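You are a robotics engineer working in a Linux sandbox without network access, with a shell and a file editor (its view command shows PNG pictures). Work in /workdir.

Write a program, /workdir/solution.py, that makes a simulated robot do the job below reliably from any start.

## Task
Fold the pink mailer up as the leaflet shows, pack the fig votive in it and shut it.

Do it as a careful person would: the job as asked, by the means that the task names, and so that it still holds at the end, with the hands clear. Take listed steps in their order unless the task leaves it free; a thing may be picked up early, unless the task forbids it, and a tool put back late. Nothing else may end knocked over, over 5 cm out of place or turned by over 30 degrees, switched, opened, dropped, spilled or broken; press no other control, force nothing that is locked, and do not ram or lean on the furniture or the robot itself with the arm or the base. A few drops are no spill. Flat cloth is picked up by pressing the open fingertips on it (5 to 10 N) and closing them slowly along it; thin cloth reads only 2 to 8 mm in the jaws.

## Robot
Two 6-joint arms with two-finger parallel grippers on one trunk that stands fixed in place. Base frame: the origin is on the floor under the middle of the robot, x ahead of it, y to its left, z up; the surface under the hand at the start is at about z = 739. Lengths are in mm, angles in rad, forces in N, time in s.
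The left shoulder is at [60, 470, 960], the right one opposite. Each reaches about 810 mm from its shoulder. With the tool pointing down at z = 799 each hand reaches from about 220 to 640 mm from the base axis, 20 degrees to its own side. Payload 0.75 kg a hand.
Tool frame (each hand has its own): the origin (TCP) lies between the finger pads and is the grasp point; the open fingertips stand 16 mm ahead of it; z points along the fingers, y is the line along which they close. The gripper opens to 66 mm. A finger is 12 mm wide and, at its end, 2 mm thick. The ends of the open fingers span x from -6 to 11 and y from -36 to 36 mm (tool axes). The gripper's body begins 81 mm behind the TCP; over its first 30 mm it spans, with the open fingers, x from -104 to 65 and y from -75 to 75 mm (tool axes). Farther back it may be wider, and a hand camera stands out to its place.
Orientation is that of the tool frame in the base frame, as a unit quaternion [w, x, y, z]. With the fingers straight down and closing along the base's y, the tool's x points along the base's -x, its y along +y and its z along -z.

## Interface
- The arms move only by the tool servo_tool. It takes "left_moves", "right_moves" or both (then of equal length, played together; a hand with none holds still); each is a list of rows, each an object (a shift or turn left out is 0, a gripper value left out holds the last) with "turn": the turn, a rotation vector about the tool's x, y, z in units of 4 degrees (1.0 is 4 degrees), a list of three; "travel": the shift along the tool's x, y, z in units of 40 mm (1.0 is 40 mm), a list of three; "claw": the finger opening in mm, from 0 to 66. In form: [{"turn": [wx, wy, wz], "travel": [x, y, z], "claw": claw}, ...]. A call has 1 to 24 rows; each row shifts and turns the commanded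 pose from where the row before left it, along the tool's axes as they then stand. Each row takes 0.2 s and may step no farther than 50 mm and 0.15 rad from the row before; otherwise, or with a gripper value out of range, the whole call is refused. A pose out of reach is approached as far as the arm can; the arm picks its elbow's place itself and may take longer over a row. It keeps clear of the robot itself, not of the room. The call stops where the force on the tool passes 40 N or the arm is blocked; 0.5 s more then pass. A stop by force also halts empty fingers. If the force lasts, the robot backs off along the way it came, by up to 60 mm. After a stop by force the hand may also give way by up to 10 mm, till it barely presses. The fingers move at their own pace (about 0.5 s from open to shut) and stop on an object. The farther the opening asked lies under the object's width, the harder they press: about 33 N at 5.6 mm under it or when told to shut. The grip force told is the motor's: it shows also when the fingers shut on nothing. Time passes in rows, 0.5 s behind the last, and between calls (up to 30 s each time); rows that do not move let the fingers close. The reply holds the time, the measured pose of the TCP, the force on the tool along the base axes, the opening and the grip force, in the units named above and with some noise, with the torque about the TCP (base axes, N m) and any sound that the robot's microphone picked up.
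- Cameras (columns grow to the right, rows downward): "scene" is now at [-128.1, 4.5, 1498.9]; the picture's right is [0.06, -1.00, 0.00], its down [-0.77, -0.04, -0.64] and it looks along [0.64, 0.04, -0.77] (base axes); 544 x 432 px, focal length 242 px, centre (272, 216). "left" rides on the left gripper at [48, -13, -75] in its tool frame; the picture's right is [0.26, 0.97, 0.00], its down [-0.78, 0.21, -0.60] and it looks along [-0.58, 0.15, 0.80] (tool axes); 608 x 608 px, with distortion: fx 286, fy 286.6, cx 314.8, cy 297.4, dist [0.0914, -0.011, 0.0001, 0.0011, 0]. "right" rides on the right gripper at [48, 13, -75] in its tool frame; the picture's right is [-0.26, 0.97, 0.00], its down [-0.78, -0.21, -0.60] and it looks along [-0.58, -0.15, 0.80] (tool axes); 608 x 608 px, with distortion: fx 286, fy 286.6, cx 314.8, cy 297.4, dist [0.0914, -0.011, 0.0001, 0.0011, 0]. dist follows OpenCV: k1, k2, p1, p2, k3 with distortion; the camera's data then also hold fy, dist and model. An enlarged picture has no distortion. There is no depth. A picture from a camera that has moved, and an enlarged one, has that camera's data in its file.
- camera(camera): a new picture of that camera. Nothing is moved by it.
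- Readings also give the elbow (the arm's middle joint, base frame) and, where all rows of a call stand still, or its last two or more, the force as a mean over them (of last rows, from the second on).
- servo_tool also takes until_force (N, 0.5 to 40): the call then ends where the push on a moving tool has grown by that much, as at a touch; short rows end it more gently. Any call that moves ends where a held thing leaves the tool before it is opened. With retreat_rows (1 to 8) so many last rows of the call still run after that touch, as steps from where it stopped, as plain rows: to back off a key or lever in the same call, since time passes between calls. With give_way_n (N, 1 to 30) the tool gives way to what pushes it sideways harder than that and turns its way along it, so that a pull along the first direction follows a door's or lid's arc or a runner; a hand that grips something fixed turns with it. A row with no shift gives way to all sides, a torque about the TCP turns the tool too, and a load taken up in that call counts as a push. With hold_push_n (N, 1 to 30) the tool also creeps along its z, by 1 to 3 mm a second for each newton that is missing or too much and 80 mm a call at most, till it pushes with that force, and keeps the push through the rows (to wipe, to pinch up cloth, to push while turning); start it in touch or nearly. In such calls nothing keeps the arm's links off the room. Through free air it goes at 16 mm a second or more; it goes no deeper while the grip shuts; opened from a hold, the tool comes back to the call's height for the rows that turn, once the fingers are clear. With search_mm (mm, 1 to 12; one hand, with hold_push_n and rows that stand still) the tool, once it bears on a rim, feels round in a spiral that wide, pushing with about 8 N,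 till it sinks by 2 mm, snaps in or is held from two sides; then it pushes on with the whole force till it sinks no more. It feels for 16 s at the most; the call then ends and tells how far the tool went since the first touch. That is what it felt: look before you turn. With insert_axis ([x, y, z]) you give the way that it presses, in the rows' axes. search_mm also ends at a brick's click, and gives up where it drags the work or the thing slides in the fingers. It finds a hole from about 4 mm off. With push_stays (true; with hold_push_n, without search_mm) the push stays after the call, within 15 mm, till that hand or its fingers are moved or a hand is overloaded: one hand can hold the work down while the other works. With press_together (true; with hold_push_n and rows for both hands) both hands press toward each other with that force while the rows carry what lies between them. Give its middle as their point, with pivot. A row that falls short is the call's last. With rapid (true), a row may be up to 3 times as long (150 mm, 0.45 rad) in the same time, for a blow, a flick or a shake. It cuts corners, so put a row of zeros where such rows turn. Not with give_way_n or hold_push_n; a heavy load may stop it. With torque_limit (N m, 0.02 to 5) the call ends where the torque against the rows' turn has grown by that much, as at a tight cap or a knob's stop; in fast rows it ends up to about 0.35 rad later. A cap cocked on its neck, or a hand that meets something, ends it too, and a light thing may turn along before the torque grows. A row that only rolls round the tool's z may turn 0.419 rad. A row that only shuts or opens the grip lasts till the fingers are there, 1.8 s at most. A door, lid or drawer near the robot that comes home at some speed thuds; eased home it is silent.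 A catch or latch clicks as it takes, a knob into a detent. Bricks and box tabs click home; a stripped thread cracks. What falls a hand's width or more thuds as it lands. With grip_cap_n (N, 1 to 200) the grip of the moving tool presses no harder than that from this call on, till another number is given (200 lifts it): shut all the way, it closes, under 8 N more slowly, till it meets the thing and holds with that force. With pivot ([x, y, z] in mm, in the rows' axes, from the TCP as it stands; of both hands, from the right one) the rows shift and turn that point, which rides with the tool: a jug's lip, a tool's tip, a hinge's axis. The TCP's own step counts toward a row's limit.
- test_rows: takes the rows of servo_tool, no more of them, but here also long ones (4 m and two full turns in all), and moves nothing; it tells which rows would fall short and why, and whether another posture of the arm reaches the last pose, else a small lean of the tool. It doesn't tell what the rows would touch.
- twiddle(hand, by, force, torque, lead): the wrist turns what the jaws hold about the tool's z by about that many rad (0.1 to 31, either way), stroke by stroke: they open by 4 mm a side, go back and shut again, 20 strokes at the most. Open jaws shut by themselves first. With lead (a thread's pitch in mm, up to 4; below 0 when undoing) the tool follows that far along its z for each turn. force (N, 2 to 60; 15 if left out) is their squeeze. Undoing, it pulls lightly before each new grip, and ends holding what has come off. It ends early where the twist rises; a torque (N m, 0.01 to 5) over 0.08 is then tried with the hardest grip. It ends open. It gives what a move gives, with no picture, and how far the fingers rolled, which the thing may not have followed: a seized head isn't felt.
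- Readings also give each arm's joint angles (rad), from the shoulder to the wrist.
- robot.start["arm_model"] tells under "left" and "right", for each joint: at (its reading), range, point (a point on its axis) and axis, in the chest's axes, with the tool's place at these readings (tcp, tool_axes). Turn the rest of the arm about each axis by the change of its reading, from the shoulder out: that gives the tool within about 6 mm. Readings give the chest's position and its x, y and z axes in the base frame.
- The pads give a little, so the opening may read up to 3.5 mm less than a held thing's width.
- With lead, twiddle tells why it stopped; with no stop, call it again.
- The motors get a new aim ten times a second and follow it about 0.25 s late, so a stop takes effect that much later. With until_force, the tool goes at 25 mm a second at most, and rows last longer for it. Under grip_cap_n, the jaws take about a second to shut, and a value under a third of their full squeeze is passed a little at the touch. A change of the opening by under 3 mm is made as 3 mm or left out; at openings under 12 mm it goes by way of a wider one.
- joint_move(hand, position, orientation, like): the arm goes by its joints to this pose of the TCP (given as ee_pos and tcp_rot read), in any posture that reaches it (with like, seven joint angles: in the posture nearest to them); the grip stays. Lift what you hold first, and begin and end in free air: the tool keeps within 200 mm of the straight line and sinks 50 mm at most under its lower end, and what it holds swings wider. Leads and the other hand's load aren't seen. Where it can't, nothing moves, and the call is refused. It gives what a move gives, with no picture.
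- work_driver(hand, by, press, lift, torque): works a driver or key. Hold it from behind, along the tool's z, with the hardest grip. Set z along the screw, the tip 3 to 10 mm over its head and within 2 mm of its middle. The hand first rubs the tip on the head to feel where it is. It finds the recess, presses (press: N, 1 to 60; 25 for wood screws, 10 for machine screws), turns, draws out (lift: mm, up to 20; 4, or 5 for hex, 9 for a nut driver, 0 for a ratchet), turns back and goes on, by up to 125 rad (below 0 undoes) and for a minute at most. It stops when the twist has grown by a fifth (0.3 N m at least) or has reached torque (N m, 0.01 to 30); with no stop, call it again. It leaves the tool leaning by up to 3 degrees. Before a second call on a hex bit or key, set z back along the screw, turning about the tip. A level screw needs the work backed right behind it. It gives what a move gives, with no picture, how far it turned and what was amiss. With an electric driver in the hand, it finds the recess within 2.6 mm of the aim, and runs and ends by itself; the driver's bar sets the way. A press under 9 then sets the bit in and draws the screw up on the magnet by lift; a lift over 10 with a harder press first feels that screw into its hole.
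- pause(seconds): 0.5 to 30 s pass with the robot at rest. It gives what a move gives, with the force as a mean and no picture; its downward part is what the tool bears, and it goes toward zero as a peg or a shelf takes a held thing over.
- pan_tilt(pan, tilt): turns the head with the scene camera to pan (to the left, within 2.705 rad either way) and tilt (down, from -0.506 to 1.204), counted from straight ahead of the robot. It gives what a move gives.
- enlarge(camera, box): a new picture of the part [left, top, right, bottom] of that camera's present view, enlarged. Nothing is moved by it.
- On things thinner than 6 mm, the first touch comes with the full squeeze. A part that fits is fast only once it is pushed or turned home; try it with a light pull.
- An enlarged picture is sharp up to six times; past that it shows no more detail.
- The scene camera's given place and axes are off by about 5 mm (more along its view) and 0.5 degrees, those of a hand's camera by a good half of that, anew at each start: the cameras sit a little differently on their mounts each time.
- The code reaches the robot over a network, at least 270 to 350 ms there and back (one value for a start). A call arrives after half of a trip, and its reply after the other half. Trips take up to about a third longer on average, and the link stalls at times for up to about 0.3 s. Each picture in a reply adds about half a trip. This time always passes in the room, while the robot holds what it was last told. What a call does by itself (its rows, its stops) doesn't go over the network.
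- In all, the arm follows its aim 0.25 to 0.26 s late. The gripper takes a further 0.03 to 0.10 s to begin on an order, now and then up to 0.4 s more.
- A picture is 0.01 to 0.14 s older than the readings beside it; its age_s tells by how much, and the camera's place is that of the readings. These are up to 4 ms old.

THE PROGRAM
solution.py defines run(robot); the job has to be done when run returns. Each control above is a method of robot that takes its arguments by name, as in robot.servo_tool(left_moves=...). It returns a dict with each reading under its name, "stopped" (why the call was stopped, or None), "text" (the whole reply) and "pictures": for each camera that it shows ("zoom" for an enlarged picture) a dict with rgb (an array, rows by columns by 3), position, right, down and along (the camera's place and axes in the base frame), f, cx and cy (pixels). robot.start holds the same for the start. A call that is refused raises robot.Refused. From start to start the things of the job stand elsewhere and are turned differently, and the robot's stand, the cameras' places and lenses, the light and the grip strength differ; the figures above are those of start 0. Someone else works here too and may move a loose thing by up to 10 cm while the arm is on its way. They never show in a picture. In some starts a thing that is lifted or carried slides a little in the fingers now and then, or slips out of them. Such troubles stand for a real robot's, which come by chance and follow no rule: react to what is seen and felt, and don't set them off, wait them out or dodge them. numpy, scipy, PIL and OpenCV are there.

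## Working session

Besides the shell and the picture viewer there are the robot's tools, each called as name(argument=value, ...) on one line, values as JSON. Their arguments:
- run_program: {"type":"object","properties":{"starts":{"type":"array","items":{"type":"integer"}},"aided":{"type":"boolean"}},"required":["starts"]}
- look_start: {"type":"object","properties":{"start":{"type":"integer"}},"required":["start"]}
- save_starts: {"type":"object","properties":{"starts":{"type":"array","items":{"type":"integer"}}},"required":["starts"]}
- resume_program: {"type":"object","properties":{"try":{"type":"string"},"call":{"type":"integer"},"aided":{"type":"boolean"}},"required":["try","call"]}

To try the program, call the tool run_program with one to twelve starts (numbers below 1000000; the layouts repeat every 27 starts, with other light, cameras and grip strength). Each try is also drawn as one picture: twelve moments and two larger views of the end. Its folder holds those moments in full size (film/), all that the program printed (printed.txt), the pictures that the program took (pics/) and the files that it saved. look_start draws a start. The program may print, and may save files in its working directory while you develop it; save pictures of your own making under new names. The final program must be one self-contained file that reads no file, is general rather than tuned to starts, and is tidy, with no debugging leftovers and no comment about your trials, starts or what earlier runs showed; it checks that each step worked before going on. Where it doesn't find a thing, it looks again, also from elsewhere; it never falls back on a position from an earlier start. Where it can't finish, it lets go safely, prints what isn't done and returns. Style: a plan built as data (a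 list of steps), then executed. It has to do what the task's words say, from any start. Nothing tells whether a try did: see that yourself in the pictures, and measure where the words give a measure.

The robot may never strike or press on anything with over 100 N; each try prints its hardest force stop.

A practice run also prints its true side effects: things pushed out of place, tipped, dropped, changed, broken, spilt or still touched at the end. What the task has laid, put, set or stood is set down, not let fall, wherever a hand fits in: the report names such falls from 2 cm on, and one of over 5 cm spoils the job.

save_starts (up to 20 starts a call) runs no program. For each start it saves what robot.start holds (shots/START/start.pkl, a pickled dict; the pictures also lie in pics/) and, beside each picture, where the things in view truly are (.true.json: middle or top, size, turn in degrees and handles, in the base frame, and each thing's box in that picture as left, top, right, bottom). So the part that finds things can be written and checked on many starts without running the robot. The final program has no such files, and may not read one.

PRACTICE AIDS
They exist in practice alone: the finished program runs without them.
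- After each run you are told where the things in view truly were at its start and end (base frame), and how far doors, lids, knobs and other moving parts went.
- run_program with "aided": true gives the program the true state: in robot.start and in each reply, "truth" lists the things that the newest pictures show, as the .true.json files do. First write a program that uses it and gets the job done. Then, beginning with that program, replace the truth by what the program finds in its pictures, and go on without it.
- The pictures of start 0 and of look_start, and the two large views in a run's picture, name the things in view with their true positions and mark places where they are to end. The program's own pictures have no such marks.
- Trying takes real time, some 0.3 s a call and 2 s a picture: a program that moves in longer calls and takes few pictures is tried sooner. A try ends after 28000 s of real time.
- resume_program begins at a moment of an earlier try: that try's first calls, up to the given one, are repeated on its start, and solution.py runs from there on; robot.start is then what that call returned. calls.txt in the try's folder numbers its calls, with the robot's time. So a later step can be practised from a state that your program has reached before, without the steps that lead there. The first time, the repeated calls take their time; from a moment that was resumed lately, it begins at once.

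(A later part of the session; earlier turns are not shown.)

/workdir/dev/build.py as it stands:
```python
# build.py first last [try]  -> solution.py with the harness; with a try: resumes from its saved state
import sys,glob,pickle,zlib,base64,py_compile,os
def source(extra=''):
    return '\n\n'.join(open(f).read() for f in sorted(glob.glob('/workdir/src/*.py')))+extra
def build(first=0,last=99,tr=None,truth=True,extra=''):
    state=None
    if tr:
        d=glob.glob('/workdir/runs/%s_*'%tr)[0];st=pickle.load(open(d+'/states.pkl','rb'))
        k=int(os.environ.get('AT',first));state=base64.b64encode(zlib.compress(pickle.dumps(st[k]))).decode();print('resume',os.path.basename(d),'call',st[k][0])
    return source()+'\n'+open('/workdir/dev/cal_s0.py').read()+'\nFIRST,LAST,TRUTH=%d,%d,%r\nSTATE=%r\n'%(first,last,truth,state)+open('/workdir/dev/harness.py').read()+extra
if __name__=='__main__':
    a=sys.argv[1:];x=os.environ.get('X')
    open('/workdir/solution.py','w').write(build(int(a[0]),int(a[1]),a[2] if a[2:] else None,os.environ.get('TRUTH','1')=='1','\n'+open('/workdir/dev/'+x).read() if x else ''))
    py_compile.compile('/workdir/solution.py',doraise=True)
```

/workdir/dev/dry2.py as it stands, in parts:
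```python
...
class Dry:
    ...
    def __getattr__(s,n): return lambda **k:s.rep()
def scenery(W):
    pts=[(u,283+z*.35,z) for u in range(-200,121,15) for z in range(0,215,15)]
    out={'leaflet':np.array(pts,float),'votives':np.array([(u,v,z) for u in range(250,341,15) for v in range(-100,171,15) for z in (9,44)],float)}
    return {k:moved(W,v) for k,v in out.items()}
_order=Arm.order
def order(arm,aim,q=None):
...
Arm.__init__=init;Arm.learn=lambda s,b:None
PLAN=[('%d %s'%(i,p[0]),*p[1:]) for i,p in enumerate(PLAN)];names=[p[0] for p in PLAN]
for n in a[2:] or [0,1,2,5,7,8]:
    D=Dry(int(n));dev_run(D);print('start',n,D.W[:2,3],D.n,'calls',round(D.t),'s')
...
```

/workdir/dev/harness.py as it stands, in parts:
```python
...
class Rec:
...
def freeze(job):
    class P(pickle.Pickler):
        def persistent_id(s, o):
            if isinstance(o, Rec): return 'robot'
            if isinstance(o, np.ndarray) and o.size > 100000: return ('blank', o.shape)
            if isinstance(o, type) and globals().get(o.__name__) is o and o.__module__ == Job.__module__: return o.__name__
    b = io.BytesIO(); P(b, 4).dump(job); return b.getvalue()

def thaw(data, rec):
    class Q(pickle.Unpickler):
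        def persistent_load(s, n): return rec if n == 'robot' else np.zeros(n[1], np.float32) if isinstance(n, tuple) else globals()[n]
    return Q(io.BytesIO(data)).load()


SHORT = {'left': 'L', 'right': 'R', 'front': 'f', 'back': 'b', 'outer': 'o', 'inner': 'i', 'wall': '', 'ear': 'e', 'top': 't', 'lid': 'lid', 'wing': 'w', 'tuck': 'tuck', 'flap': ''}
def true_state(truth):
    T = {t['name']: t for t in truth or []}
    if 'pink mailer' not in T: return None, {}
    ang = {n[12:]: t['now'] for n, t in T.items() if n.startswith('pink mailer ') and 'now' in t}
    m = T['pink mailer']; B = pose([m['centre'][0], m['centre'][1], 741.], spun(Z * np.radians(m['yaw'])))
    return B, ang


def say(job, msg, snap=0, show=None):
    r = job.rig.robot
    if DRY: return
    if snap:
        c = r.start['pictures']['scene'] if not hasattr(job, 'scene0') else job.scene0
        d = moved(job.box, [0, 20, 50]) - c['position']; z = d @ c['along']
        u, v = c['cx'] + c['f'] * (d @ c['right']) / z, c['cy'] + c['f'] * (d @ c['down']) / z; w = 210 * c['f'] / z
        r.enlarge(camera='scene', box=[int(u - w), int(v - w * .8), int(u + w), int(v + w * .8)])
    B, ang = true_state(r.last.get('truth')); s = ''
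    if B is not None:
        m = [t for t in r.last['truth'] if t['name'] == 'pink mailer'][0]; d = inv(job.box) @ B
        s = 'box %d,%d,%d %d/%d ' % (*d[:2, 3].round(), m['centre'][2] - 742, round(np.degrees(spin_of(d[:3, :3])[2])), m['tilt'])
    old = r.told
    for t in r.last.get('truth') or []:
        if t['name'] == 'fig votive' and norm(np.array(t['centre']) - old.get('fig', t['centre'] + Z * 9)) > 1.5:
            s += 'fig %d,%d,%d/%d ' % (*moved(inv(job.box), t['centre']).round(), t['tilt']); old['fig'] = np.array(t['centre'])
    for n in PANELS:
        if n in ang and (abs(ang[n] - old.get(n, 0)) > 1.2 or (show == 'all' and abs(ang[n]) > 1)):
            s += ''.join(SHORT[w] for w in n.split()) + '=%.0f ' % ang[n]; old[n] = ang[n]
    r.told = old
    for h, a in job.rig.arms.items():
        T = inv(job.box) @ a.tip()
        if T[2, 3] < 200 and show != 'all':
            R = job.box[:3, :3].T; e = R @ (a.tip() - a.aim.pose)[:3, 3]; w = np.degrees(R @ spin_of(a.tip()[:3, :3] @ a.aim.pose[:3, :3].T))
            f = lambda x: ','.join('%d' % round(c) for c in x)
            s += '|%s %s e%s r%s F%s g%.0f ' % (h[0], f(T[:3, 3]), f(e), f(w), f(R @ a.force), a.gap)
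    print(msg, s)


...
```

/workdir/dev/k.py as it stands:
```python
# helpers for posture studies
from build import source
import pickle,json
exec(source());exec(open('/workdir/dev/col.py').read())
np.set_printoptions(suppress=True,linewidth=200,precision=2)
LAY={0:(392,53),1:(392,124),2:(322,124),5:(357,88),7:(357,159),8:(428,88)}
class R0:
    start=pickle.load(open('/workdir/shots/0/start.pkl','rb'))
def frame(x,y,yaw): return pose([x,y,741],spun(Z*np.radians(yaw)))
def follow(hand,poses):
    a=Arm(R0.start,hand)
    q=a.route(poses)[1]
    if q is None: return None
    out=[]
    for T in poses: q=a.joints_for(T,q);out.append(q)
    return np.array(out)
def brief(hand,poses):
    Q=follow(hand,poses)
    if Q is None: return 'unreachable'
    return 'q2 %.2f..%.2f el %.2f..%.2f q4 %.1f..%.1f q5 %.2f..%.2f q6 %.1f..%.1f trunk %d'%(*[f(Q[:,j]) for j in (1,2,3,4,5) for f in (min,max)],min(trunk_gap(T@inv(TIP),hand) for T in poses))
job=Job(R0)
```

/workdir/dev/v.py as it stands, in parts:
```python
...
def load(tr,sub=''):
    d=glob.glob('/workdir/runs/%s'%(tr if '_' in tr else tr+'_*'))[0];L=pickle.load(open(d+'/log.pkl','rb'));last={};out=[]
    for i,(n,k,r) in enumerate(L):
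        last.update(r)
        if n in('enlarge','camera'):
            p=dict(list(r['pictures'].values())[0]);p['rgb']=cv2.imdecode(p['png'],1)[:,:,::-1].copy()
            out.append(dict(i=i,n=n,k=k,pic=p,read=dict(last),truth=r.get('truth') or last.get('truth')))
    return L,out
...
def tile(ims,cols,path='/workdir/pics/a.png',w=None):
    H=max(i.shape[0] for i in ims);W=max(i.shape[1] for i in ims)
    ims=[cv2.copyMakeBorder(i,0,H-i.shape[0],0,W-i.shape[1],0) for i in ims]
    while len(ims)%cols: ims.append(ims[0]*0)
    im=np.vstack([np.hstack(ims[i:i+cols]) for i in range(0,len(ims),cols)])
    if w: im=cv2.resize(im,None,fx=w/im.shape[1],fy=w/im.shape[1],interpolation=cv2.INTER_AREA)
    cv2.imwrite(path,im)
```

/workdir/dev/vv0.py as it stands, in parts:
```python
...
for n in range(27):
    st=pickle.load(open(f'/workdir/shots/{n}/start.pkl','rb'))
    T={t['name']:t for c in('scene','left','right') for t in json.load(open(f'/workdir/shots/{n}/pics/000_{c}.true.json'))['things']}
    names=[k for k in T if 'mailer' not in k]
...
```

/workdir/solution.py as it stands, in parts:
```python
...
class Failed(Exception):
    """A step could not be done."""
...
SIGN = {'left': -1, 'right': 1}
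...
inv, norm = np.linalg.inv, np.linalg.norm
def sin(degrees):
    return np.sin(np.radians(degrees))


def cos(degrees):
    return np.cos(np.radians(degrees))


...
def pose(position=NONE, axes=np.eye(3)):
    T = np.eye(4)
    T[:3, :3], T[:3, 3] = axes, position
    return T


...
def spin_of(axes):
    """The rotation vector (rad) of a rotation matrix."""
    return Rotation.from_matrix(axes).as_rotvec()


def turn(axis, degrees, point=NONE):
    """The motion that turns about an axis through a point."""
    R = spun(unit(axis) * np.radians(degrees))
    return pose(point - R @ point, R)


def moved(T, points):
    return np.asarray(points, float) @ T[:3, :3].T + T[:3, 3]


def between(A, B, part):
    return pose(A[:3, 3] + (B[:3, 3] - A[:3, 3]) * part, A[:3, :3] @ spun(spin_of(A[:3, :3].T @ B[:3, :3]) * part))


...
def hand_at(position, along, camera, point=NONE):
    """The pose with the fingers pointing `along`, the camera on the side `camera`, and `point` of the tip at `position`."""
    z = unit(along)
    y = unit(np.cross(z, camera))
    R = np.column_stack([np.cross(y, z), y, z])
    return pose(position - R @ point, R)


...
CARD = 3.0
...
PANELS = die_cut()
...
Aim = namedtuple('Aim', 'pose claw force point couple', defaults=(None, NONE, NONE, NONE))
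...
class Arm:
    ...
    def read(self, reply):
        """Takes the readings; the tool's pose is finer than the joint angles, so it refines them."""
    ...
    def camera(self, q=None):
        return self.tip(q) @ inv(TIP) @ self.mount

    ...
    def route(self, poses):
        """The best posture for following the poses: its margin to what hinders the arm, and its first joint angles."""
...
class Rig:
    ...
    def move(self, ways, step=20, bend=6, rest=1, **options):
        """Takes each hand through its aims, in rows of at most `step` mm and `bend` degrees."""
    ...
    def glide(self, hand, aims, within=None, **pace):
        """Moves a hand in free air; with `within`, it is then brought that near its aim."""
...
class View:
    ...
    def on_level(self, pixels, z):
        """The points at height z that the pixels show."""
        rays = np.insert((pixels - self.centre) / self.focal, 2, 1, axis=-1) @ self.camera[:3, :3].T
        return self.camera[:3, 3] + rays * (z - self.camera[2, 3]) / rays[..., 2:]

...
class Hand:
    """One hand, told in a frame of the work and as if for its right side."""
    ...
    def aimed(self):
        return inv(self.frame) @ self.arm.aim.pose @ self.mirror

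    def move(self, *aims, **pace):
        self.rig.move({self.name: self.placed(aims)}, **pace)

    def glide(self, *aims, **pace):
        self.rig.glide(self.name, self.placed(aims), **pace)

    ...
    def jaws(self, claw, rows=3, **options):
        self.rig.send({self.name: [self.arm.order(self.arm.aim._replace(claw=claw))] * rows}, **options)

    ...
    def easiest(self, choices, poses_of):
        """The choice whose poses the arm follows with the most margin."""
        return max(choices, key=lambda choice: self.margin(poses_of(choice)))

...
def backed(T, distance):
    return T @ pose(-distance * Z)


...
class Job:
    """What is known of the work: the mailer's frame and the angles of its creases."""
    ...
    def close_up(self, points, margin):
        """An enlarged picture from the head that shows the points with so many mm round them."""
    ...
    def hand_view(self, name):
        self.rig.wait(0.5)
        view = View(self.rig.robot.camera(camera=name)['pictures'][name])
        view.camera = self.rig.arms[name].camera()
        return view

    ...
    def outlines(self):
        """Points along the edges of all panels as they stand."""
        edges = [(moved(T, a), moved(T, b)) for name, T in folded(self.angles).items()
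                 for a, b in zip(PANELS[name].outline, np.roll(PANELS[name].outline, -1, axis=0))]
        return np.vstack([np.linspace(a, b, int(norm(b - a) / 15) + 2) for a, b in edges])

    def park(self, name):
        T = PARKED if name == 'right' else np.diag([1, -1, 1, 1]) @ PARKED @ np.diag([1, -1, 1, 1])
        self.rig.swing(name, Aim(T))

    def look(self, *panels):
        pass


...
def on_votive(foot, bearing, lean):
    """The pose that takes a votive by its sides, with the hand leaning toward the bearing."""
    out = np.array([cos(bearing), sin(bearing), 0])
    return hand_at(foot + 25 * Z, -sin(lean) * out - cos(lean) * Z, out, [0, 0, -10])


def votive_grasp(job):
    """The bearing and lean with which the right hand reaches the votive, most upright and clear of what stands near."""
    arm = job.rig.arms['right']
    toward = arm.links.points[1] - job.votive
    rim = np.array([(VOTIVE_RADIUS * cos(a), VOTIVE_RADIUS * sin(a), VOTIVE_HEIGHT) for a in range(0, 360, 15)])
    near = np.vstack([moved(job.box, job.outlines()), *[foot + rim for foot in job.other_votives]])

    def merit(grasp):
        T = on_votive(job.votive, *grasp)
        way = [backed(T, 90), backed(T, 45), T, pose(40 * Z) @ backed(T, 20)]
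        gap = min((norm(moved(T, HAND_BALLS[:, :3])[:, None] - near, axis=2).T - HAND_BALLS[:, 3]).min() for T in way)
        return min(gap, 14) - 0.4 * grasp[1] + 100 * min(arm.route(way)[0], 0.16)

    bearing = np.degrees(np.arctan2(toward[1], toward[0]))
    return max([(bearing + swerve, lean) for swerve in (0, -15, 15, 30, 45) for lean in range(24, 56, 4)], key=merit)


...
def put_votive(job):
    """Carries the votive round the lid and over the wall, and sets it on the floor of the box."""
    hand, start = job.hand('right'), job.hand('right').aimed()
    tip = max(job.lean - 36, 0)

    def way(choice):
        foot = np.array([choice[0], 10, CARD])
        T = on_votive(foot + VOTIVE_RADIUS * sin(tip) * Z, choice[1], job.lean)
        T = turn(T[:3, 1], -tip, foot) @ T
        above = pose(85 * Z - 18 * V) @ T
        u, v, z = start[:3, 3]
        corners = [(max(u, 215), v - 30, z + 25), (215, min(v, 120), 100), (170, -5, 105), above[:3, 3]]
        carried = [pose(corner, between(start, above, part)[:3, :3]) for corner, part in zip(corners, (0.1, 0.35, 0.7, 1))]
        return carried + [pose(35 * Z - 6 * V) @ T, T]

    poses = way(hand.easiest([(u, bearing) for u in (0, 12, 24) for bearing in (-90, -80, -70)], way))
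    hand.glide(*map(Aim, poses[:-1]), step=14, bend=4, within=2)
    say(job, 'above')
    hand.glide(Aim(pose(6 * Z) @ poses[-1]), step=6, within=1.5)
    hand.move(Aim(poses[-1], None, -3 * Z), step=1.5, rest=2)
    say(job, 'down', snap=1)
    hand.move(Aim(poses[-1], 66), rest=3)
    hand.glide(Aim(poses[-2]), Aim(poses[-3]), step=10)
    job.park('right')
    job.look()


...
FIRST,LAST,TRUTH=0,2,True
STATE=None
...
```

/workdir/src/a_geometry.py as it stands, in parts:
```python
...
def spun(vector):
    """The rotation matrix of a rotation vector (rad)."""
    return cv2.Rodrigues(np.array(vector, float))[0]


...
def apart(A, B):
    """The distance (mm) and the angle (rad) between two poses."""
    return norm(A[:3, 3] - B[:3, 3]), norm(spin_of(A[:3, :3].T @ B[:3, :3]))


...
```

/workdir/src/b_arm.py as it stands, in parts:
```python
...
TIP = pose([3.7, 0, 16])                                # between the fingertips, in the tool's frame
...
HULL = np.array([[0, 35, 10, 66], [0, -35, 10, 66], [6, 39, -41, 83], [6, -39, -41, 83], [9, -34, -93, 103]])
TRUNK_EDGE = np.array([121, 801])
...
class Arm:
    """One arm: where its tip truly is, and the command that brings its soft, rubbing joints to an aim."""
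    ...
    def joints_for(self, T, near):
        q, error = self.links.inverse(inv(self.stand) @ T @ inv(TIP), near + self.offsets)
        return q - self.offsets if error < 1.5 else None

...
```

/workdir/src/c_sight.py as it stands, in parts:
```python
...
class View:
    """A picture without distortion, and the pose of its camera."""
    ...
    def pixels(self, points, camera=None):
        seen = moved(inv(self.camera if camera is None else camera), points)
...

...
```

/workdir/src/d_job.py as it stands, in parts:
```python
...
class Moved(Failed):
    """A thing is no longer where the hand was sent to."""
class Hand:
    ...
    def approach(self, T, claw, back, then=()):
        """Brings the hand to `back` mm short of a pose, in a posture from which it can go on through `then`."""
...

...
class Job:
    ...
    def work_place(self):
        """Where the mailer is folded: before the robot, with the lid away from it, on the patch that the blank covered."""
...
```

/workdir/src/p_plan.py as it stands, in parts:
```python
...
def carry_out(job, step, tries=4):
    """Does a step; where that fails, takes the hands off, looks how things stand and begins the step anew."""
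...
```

View /workdir/pics/a.png

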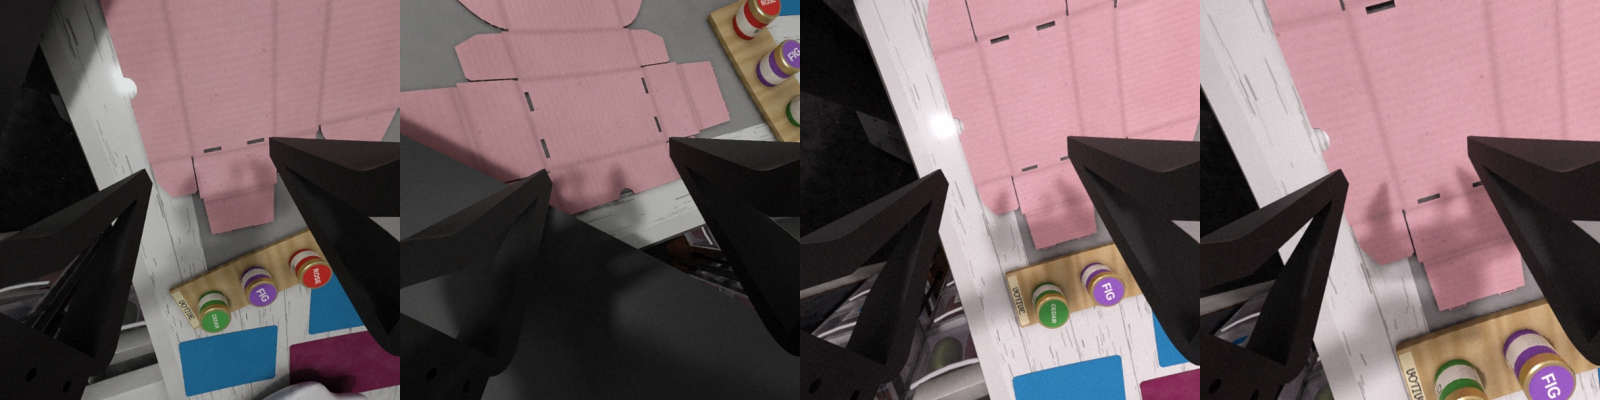

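```bash
cd /workdir; cat > src/g_votive.py <<'EOF'
# ---------------------------------------------------------------- the votive

VOTIVE_RADIUS, VOTIVE_HEIGHT, LABEL_RADIUS = 26, 35, 22.5
FIG, OTHER_SCENTS = 276, (2, 115)                       # the hues of the labels on the lids
# Balls (middle and radius) that cover the open right hand, in the tip's frame.
HAND_BALLS = np.array([(0, s * y, z, r) for s in (-1, 1) for y, z, r in
                       [(36, -5, 8), (41, -25, 14), (47, -50, 21), (55, -75, 26), (58, -106, 28), (20, -106, 28)]]
                      + [(54, 13, -102, 31), (-50, 0, -131, 32), (-92, 0, -131, 32), (0, 0, -140, 45), (0, 0, -190, 45)])


def find_label(view, hue, z):
    """The middle and the radius of the round, lettered label of this hue, taken to lie level at height z; or None."""
    hues, saturation, value = cv2.cvtColor(view.rgb / 255, cv2.COLOR_RGB2HSV).transpose(2, 0, 1)
    tinted = (abs((hues - hue + 180) % 360 - 180) < 24) & (saturation > 0.3 + 0.25 * (hue < 20)) & (value > 0.15)
    found = []
    for outline in cv2.findContours(np.uint8(tinted), cv2.RETR_EXTERNAL, cv2.CHAIN_APPROX_NONE)[0]:
        hull = cv2.convexHull(outline)
        if cv2.contourArea(hull) > 100:
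            points = np.float32(view.on_level(hull[:, 0], z)[:, :2])
            middle, radius = cv2.minEnclosingCircle(points)
            roundness = cv2.contourArea(points) / (np.pi * radius ** 2)
            inside = cv2.fillConvexPoly(np.zeros(tinted.shape, np.uint8), hull, 1) > 0
            if 0.75 < radius / LABEL_RADIUS < 1.35 and roundness > 0.7 and 0.02 < 1 - tinted[inside].mean() < 0.45:
                found.append((roundness, np.array([*middle, z]), radius))
    return max(found, key=lambda entry: entry[0])[1:] if found else None


def views_round(job):
    """Pictures of the table round the mailer: from the head, from each parked hand, and from the head again."""
    yield job.close_up([job.box[:3, 3]], 330)
    yield from map(job.hand_view, ('right', 'left'))
    yield job.close_up([job.box[:3, 3]], 550)


def find_votives(job):
    """The feet of the fig votive, and of the other ones that are seen with it."""
    for view in views_round(job):
        labels = [find_label(view, hue, job.box[2, 3] + VOTIVE_HEIGHT + 6) for hue in (FIG, *OTHER_SCENTS)]
        if labels[0]:
            return [label[0] - VOTIVE_HEIGHT * Z for label in labels if label]
    raise Failed('the fig votive is not in sight')


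def sight_votive(job, near):
    """The fig votive's foot as the right hand's camera sees it; the label's size tells how far off it is."""
    view = job.hand_view('right')
    label = find_label(view, FIG, near[2] + VOTIVE_HEIGHT)
    if not label:
        raise Moved('the fig votive is no longer before the hand')
    eye = view.camera[:3, 3]
    say(job, f'label {label[0].round(1)} {label[1]:.1f}', votive=eye + (label[0] - eye) * LABEL_RADIUS / label[1] - VOTIVE_HEIGHT * Z)
    return eye + (label[0] - eye) * LABEL_RADIUS / label[1] - VOTIVE_HEIGHT * Z


def on_votive(foot, bearing, lean):
    """The pose that takes a votive by its sides, with the hand leaning toward the bearing."""
    out = np.array([cos(bearing), sin(bearing), 0])
    return hand_at(foot + 25 * Z, -sin(lean) * out - cos(lean) * Z, out, [0, 0, -10])


def votive_grasp(job, foot, others):
    """The bearing and lean with which the right hand reaches the votive, most upright and clear of what stands near."""
    arm = job.rig.arms['right']
    toward = arm.links.points[1] - foot
    rim = np.array([(VOTIVE_RADIUS * cos(a), VOTIVE_RADIUS * sin(a), VOTIVE_HEIGHT) for a in range(0, 360, 15)])
    near = np.vstack([moved(job.box, job.outlines()), *[other + rim for other in others]])

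    def merit(grasp):
        T = on_votive(foot, *grasp)
        way = [backed(T, 90), backed(T, 45), T, pose(40 * Z) @ backed(T, 20)]
        gap = min((norm(moved(T, HAND_BALLS[:, :3])[:, None] - near, axis=2).T - HAND_BALLS[:, 3]).min() for T in way)
        return min(gap, 14) - 0.4 * grasp[1] + 100 * min(arm.route(way)[0], 0.16)

    bearing = np.degrees(np.arctan2(toward[1], toward[0]))
    return max([(bearing + swerve, lean) for swerve in (0, -15, 15, 30, 45) for lean in range(24, 56, 4)], key=merit)


def take_votive(job, foot, others):
    """Closes in on the votive under the hand's camera, grips it and lifts it; gives the hand's lean."""
    hand, (bearing, lean) = Hand(job, 'right', np.eye(4)), votive_grasp(job, foot, others)
    T = on_votive(foot, bearing, lean)
    hand.approach(T, 66, 90, then=[pose(40 * Z) @ backed(T, 20)])
    for back, allowed in ((40, 30), (0, 8)):
        seen = sight_votive(job, foot)
        if norm(seen - foot) > allowed:
            raise Moved('the fig votive has been moved')
        foot, T = seen, on_votive(seen, bearing, lean)
        hand.glide(Aim(backed(T, back)), step=12, within=1.5)
    say(job, f'there {bearing:.0f} {lean}')
    hand.jaws(0, rows=6, grip_cap_n=25)
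    confirm_votive(hand)
    hand.glide(Aim(pose(15 * Z) @ T), Aim(pose(40 * Z) @ backed(T, 20)), step=10)
    confirm_votive(hand)
    return lean


def confirm_votive(hand):
    say(hand.job, f'gap {hand.arm.gap} {hand.arm.grip}')
    if not 2 * VOTIVE_RADIUS - 9 < hand.arm.gap < 2 * VOTIVE_RADIUS + 3:
        raise Failed('the fig votive is not in the hand')


def put_votive(job, lean):
    """Carries the votive round the lid and over the wall, and sets it on the floor of the box."""
    hand, start = job.hand('right'), job.hand('right').aimed()
    tip = max(lean - 36, 0)

    def way(choice):
        foot = np.array([choice[0], 10, CARD])
        T = on_votive(foot + VOTIVE_RADIUS * sin(tip) * Z, choice[1], lean)
        T = turn(T[:3, 1], -tip, foot) @ T
        above = pose(85 * Z - 18 * V) @ T
        u, v, z = start[:3, 3]
        corners = [(max(u, 215), v - 30, z + 25), (215, min(v, 120), 100), (170, -5, 105), above[:3, 3]]
        carried = [pose(corner, between(start, above, part)[:3, :3]) for corner, part in zip(corners, (0.1, 0.35, 0.7, 1))]
        return carried + [pose(35 * Z - 6 * V) @ T, T]

    poses = way(hand.easiest([(u, bearing) for u in (0, 12, 24) for bearing in (-90, -80, -70)], way))
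    hand.glide(*map(Aim, poses[:-2]), step=14, bend=4, within=2)
    confirm_votive(hand)
    hand.glide(Aim(poses[-2]), Aim(pose(6 * Z) @ poses[-1]), step=6, within=1.5)
    hand.move(Aim(poses[-1], None, -3 * Z), step=1.5, rest=2)
    say(job, 'down', snap=1)
    hand.move(Aim(poses[-1], 66), rest=3)
    hand.glide(Aim(poses[-2]), Aim(poses[-3]), step=10)
    job.park('right')


def pack_votive(job):
    def packed(foot):
        return all(abs(moved(inv(job.box), foot)[:2]) < (65, 40))

    foot, *others = find_votives(job)
    say(job, 'found', votive=foot)
    if not packed(foot):
        put_votive(job, take_votive(job, foot, others))
        job.look()
        if not packed(find_votives(job)[0]):
            raise Failed('the fig votive is not in the box')
EOF
python3 - <<'EOF'
p='/workdir/dev/harness.py';s=open(p).read()
a=s.index("def say(")
s=s[:a]+'''def true_box(job):
    B, ang = true_state(job.rig.robot.last.get('truth'))
    return (None if B is None else getattr(job, 'to_mine', np.eye(4)) @ B), ang


def short(n): return ''.join(SHORT[w] for w in n.split())


def say(job, msg, snap=0, seen=None, votive=None, trouble=0):
    r = job.rig.robot
    if DRY:
        if trouble: print(r.r.step, msg)
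        return
    if trouble:
        print(msg, [f'{f.name}:{f.lineno}' for f in traceback.extract_tb(sys.exc_info()[2])][1:-1]); snap = job.box is not None
    if snap and SNAP: job.close_up([moved(job.box, [0, 20, 50])], 170)
    if job.box is None: return
    B, ang = true_box(job); s = ''
    f = lambda x: ','.join('%d' % round(c) for c in x)
    if seen is not None:
        if B is None:
            print(msg, 'at', f(seen[0][:2, 3]), round(np.degrees(spin_of(seen[0][:3, :3])[2])), ' '.join('%s=%.0f' % (short(n), a) for n, a in seen[1].items() if abs(a - job.angles[n]) > 3)); return
        d = inv(B) @ seen[0]; e = [*d[:2, 3], np.degrees(spin_of(d[:3, :3])[2])]
        bad = ' '.join('%s%+.0f' % (short(n), seen[1][n] - a) for n, a in ang.items() if n in PANELS and abs(seen[1][n] - a) > 4)
        if VERBOSE or max(map(abs, e)) > 2 or bad or float(msg.split()[-1]) < .8: print(' ', msg, 'err', f(e), bad)
        return
    if votive is not None:
        t = [t for t in r.last.get('truth') or [] if t['name'] == 'fig votive']
        print(msg, f(votive), 'err ' + str((votive + 17.5 * Z - moved(job.to_mine, t[0]['centre'])).round(1)) if t else ''); return
    if not VERBOSE and msg != 'end' and not trouble and not any(w in r.r.step for w in WATCH): return
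    if B is not None:
        m = [t for t in r.last['truth'] if t['name'] == 'pink mailer'][0]; d = inv(job.box) @ B
        s = 'box %d,%d,%d %d/%d ' % (*d[:2, 3].round(), m['centre'][2] - 742, round(np.degrees(spin_of(d[:3, :3])[2])), m['tilt'])
    old = r.told
    for t in r.last.get('truth') or []:
        if t['name'] == 'fig votive' and norm(np.array(t['centre']) - old.get('fig', t['centre'] + Z * 9)) > 1.5:
            s += 'fig %d,%d,%d/%d ' % (*moved(inv(job.box) @ job.to_mine, t['centre']).round(), t['tilt']); old['fig'] = np.array(t['centre'])
    for n in PANELS:
        if n in ang and abs(ang[n] - old.get(n, 0)) > 1.6: s += short(n) + '=%.0f ' % ang[n]; old[n] = ang[n]
    for h, a in job.rig.arms.items():
        T = inv(job.box) @ a.tip()
        if T[2, 3] < 200 and msg != 'end':
            R = job.box[:3, :3].T; e = R @ (a.tip() - a.aim.pose)[:3, 3]; w = np.degrees(R @ spin_of(a.tip()[:3, :3] @ a.aim.pose[:3, :3].T))
            s += '|%s %s e%s r%s F%s g%.0f ' % (h[0], f(T[:3, 3]), f(e), f(w), f(R @ a.force), a.gap)
    print(' ', msg, s)


def dev_run(robot):
    rec = Rec(robot); states = {}
    try:
        if STATE:
            rec.n, data = pickle.loads(zlib.decompress(base64.b64decode(STATE))); job = thaw(data, rec)
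        else:
            job = Job(rec); job.to_mine = np.eye(4)
            if DRY:
                job.first_place = job.box = true_state(robot.start['truth'])[0]
                for h in SIGN: job.park(h)
        robot.job = job
        for i, step in list(enumerate(PLAN))[max(FIRST, 4 * DRY):LAST + 1]:
            states[i] = (rec.n, freeze(job)); robot.step = step.text
            if not DRY: print('== %d %s (%d, %.0fs)' % (i, step.text, rec.n, rec.last['t']))
            t0 = time.process_time(); carry_out(job, step, TRIES)
            B = true_state(rec.last.get('truth'))[0]
            if i in (0, 3) and B is not None:
                job.to_mine = job.box @ inv(B)
                if i == 3: print('  mine-true', (job.box - B)[:3, 3].round(1))
            if i > 3: say(job, 'end')
            if not DRY and time.process_time() - t0 > 15: print('cpu %.0f' % (time.process_time() - t0))
            states[i + 1] = (rec.n, freeze(job))
    except Failed as e: print('FAILED', e)
    except Exception: traceback.print_exc(file=sys.stdout)
    finally:
        if not DRY: pickle.dump(rec.log, open('log.pkl', 'wb')); pickle.dump(states, open('states.pkl', 'wb'))


run = dev_run
DRY = False
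'''
s=s.replace("""            if isinstance(o, type) and globals().get(o.__name__) is o and o.__module__ == Job.__module__: return o.__name__""","""            if isinstance(o, type) and globals().get(o.__name__) is o and o.__module__ == Job.__module__: return o.__name__
            if type(o) is type(freeze) and o.__module__ == Job.__module__: return o.__qualname__""").replace("else globals()[n]","else eval(n, globals())")
open(p,'w').write(s)
open('/workdir/dev/build.py','w').write('''# build.py first last [try]  -> solution.py with the harness; with a try: resumes from its saved state
import sys,glob,pickle,zlib,base64,py_compile,os
def source(extra=''):
    return '\\n\\n'.join(open(f).read() for f in sorted(glob.glob('/workdir/src/*.py')))+extra
def build(first=0,last=99,tr=None,truth=True,extra=''):
    state=None;E=os.environ.get
    if tr:
        d=glob.glob('/workdir/runs/%s'%(tr if '_' in tr else tr+'_*'))[0];st=pickle.load(open(d+'/states.pkl','rb'))
        k=int(E('AT',first));state=base64.b64encode(zlib.compress(pickle.dumps(st[k]))).decode();print('resume',os.path.basename(d),'call',st[k][0])
    return source()+'\\nFIRST,LAST,VERBOSE,SNAP,TRIES,WATCH=%d,%d,%s,%s,%s,%r\\nSTATE=%r\\n'%(first,last,E('V','0'),E('SNAP','1'),E('TRIES','3'),[w for w in E('W','').split(',') if w],state)+open('/workdir/dev/harness.py').read()+extra
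if __name__=='__main__':
    a=sys.argv[1:];x=os.environ.get('X')
    open('/workdir/solution.py','w').write(build(int(a[0]),int(a[1]),a[2] if a[2:] else None,True,'\\n'+open('/workdir/dev/'+x).read() if x else ''))
    py_compile.compile('/workdir/solution.py',doraise=True)
''')
p='/workdir/dev/dry2.py';s=open(p).read()
s=s.replace("PLAN=[('%d %s'%(i,p[0]),*p[1:]) for i,p in enumerate(PLAN)];names=[p[0] for p in PLAN]","""PLAN=[p._replace(text='%d %s'%(i,p[0])) for i,p in enumerate(PLAN)];names=[p[0] for p in PLAN]
Job.look=lambda s,*k:None;Job.confirm_place=lambda s:None;Hand.confirm_pinch=lambda s:None;confirm_votive=lambda h:None
def find_votives(job):
    t=([t for t in D.start['truth'] if t['name']=='fig votive']+[{'centre':[612,-125,768],'yaw':-37}])[0];c=np.array([*t['centre'][:2],750.]);d=85*np.array([-sin(t['yaw']),cos(t['yaw']),0])
    if getattr(job,'took',0): return [job.box[:3,3]]
    return [c,c+d,c-d]
def sight_votive(job,near): job.took=1;return near""")
open(p,'w').write(s)
EOF
cd dev; time python3 dry2.py 4 30 0 2>&1 | tail -40
```

```text
start 0 [392.  53.] 272 calls 570 s
    5 set the front wall: l rail/back wall 6
    6 raise the back wall: Ldummy/Rrail 5
    7 fold the right back ear: r rail/right lid wing 7; Lcam/Rcam 13
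    9 fold the left back ear: l rail/left lid wing 7; Lcam/Rcam 12
    11 raise the left outer wall: ~l dummy/leaflet -9; l dummy/leaflet 0
    13 lock the left inner wall: l dummy/leaflet 6; ~l dummy/leaflet 6; l rail/left inner wall 5
    14 lock the right inner wall: r rail/right inner wall 5; Lrail/Rrail 14
    16 crease the tuck flap: l body/leaflet 8; ~l body/leaflet 8
    20 tuck the lid in: l cam/tuck flap -1; l cam/left lid wing 5; ~l fing-1/tuck flap -2
real	0m59.312s
user	0m57.458s
sys	0m1.975s
```

```bash
cd /workdir/dev; cat > top.py <<'EOF'
from v import *
import json
ims=[]
for n in (0,1,2,3,4,5,6,7):
    st=pickle.load(open(f'/workdir/shots/{n}/start.pkl','rb'))
    tr=[t for c in('scene','left','right') for t in json.load(open(f'/workdir/shots/{n}/pics/000_{c}.true.json'))['things']]
    W=true_state(tr)[0];v=View(st['pictures']['scene'])
    u,w=np.meshgrid(np.arange(-520,520,2.6),np.arange(600,-300,-2.6));P=moved(W,np.stack([u,w,0*u],-1));px=np.float32(v.pixels(P))
    im=cv2.remap(np.uint8(st['pictures']['scene']['rgb'][:,:,::-1]),px[...,0],px[...,1],cv2.INTER_CUBIC)
    for a in range(-500,501,100):
        for b in range(-200,601,100): cv2.circle(im,(int((a+520)/2.6),int((600-b)/2.6)),1,(0,255,0) if a and b else (0,0,255),-1)
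    q=moved(inv(W),v.on_level(v.pixels(moved(W,[(-200,283,0),(120,283,0),(120,358,215),(-200,358,215)])),741))
    cv2.polylines(im,[np.int32(np.c_[(q[:,0]+520)/2.6,(600-q[:,1])/2.6])],True,(255,0,0),1)
    cv2.putText(im,str(n),(3,16),0,.5,(0,255,0),2);ims.append(im)
tile(ims,4)
EOF
python3 top.py
```

```text
(no output)
```

View /workdir/pics/a.png

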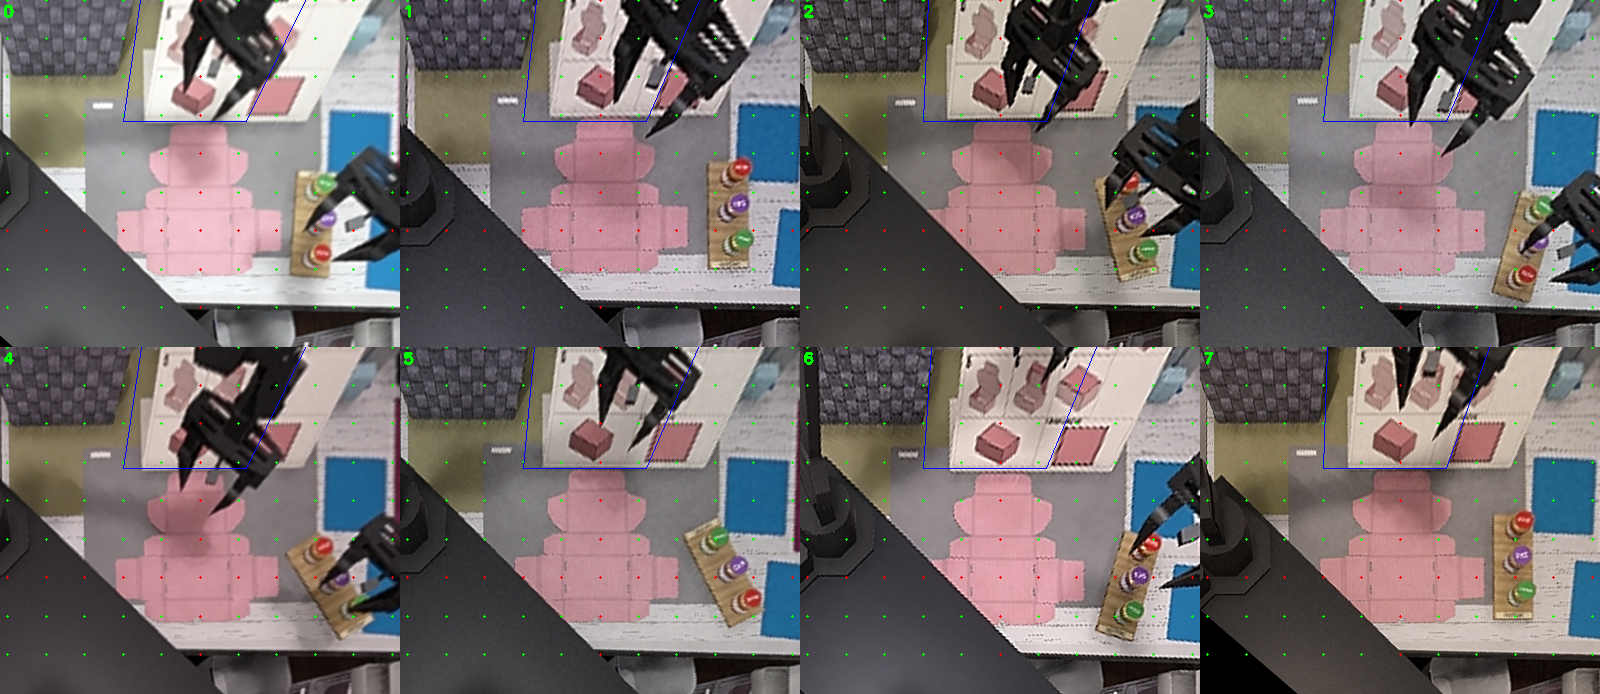

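```bash
cd /workdir/dev; cat > leaf.py <<'EOF'
from v import *
import json
ims=[]
LEAF=np.array([(-135,287,0),(290,287,0),(290,287+105,290),(-135,287+105,290)],float)
BASK=np.array([(-490,405,0),(-210,405,0),(-210,405,160),(-490,405,160)],float)
def draw(v,W,z=1,crop=None):
    im=cv2.resize(np.uint8(v.rgb[:,:,::-1]),None,fx=z,fy=z,interpolation=cv2.INTER_CUBIC)
    for Q in (LEAF,BASK):
        P=np.vstack([np.linspace(a,b,30) for a,b in zip(Q,np.roll(Q,-1,0))])
        for p,d in zip(v.pixels(moved(W,P)),moved(inv(v.camera)@W,P)[:,2]):
            if abs(p).max()<3000 and d>30: cv2.circle(im,tuple(int(x) for x in (p+.5)*z),1,(255,0,0),-1)
    return im if crop is None else im[crop[1]*z:crop[3]*z,crop[0]*z:crop[2]*z]
L,out=load('058_start2');W=true_state(L[0][2]['truth'])[0]
ims.append(draw(View(out[0]['pic']),W,2,(20,40,324,344)))
for n in (7,):
    st=pickle.load(open(f'/workdir/shots/{n}/start.pkl','rb'))
    tr=[t for c in('scene','left','right') for t in json.load(open(f'/workdir/shots/{n}/pics/000_{c}.true.json'))['things']]
    W=true_state(tr)[0]
    ims.append(draw(View(st['pictures']['left']),W));ims.append(draw(View(st['pictures']['right']),W))
tile(ims,3)
EOF
python3 leaf.py
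```

```text
(no output)
```

View /workdir/pics/a.png

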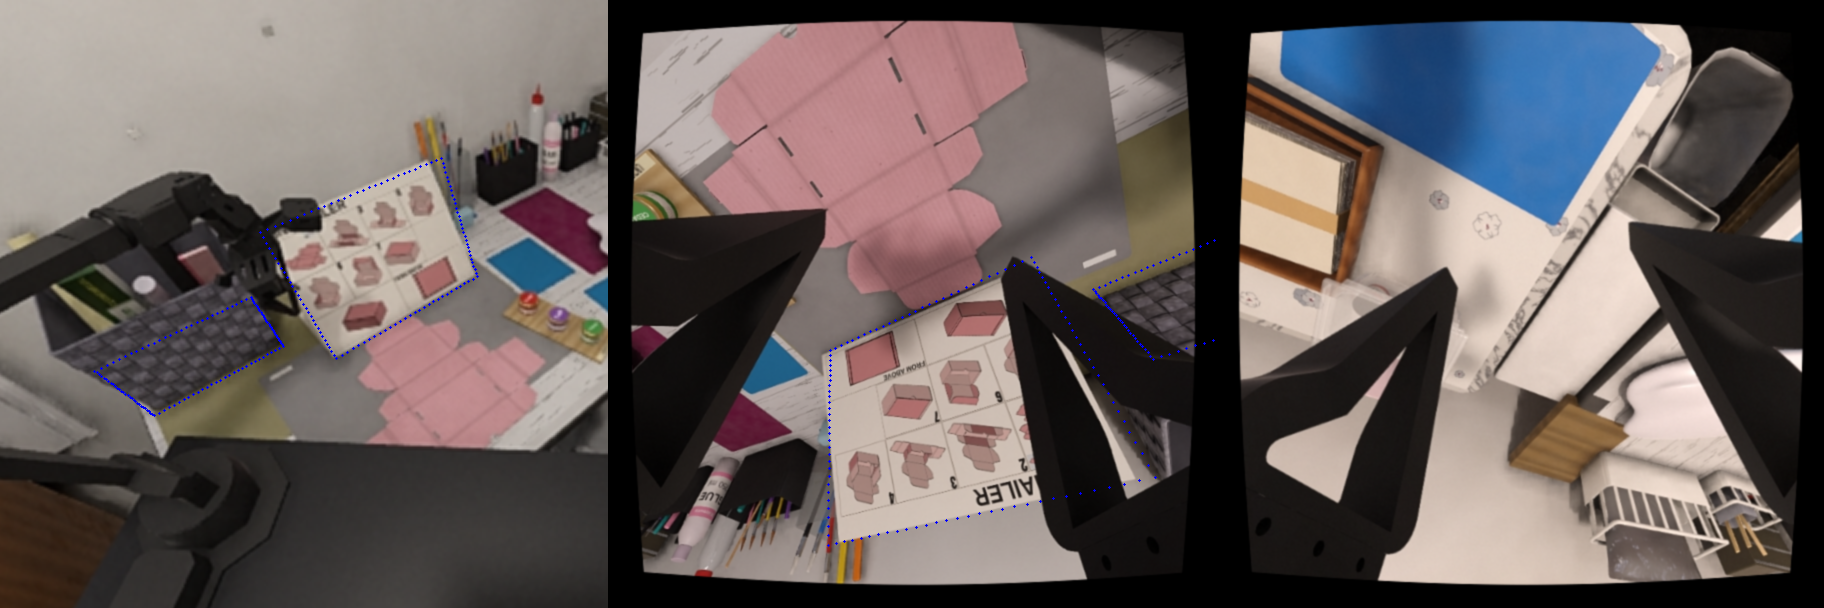

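```bash
cd /workdir/dev; python3 - <<'EOF'
s=open('dry2.py').read()
a=s.index("def scenery(W):");b=s.index("_order=Arm.order")
s=s[:a]+'''def fig_of(start):
    return ([t for t in start['truth'] if t['name']=='fig votive']+[{'centre':[612,-125,768],'yaw':-37}])[0]
def scenery(W):
    pts=[(u,287+z*.35,z) for u in range(-135,291,15) for z in range(0,286,15)]
    out={'leaflet':np.array(pts,float),'basket':np.array([(u,405,z) for u in range(-490,-209,20) for z in range(0,241,20)]+[(-210,v,z) for v in range(405,600,20) for z in range(0,241,20)],float)}
    out={k:moved(W,v) for k,v in out.items()};t=fig_of(D.start);F=pose([*t['centre'][:2],741],spun(Z*np.radians(t['yaw'])))
    out['votives']=moved(F,[(26*cos(a),26*sin(a)+k,z) for a in range(0,360,30) for k in(-85,0,85) for z in(25,44)]+[(u,v,9) for u in range(-50,51,20) for v in range(-140,141,20)])
    return out
'''+s[b:]
s=s.replace("for n in a[2:] or [0,1,2,5,7,8]:","for n in [] if a[2:]==['-'] else a[2:] or [0,1,2,5,7,8]:")
open('dry2.py','w').write(s)
EOF
cat > place1.py <<'EOF'
# record segments in the box frame, then reach margins over a grid of places
import sys;sys.argv=['',"99","30",'-']
exec(open('dry2.py').read())
SEG=[]
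_o=Arm.order
def rec_order(arm,aim,q=None):
    job=D.job
    if job is not None and D.step:
        if q is not None and np.any(q!=arm.wanted) or not any(s['step']==D.step and s['hand']==arm.hand for s in SEG): SEG.append(dict(step=D.step,hand=arm.hand,P=[],claw=[]))
        s=[s for s in SEG if s['hand']==arm.hand][-1];T=inv(job.box)@aim.pose
        if T[2,3]<270 and apart(job.box,job.work_place())[0]<1 and apart(job.box,job.work_place())[1]<.01 and (not s['P'] or any(np.greater(apart(s['P'][-1],T),(22,.2)))): s['P'].append(T);s['claw'].append(aim.claw or 0)
    return _o(arm,aim,q)
Arm.order=rec_order
D=Dry(0);dev_run(D)
SEG=[s for s in SEG if s['P'] and int(s['step'].split()[0])>=7]
for s in SEG: print(s['step'],s['hand'],len(s['P']))
pickle.dump(SEG,open('seg.pkl','wb'))
EOF
python3 place1.py
cat > place2.py <<'EOF'
from k import *
import sys
SEG=pickle.load(open('seg.pkl','rb'));A={h:Arm(R0.start,h) for h in SIGN}
X,Y,YAW=range(335,426,30),range(-10,171,30),range(-118,-69,7)
def margin(a,poses):
    balls=np.array([moved(T@inv(TIP),HULL[:,:3]*[1,-SIGN[a.hand],1]) for T in poses]);trunk=(np.hypot(*np.maximum(balls[...,::2]-TRUNK_EDGE,0).T).T-HULL[:,3]).min()
    q=a.route(poses)[1]
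    if q is None: return -.3
    qs=[q]
    for T in poses: qs.append(a.joints_for(T,qs[-1]))
    if any(q is None for q in qs): return -.3
    qs=np.array(qs);room=np.minimum(qs-a.links.range[:,0],a.links.range[:,1]-qs)*[1,2.5,1,1,1,1]
    return min(room.min(),abs(qs[:,4]).min(),trunk/50,.55)
part=int(sys.argv[1]);M={}
for i,s in enumerate(SEG):
    if i%2!=part or 'votive' in s['step']: continue
    P=s['P'][::2]+s['P'][-1:]
    M[i]=np.array([[[margin(A[s['hand']],[frame(x,y,w)@T for T in P]) for w in YAW] for y in Y] for x in X])
pickle.dump(M,open(f'marg{part}.pkl','wb'))
EOF
export OMP_NUM_THREADS=1 OPENBLAS_NUM_THREADS=1; (time python3 place2.py 0 & python3 place2.py 1; wait) 2>&1 | tail -4
```

```text
7 fold the right back ear left 1
7 fold the right back ear right 12
8 fold the right front ear right 10
9 fold the left back ear left 3
9 fold the left back ear right 3
9 fold the left back ear left 12
10 fold the left front ear left 10
11 raise the left outer wall right 1
11 raise the left outer wall left 15
12 raise the right outer wall right 3
12 raise the right outer wall left 3
12 raise the right outer wall right 15
13 lock the left inner wall right 3
13 lock the left inner wall left 3
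13 lock the left inner wall left 13
14 lock the right inner wall right 3
14 lock the right inner wall left 3
14 lock the right inner wall right 13
15 pack the fig votive left 3
15 pack the fig votive right 27
16 crease the tuck flap left 17
17 fold the right wing right 10
18 fold the left wing left 4
18 fold the left wing right 3
18 fold the left wing left 10
19 draw the lid forward right 8
20 tuck the lid in left 15

real	1m20.347s
user	1m19.845s
sys	0m0.040s
```

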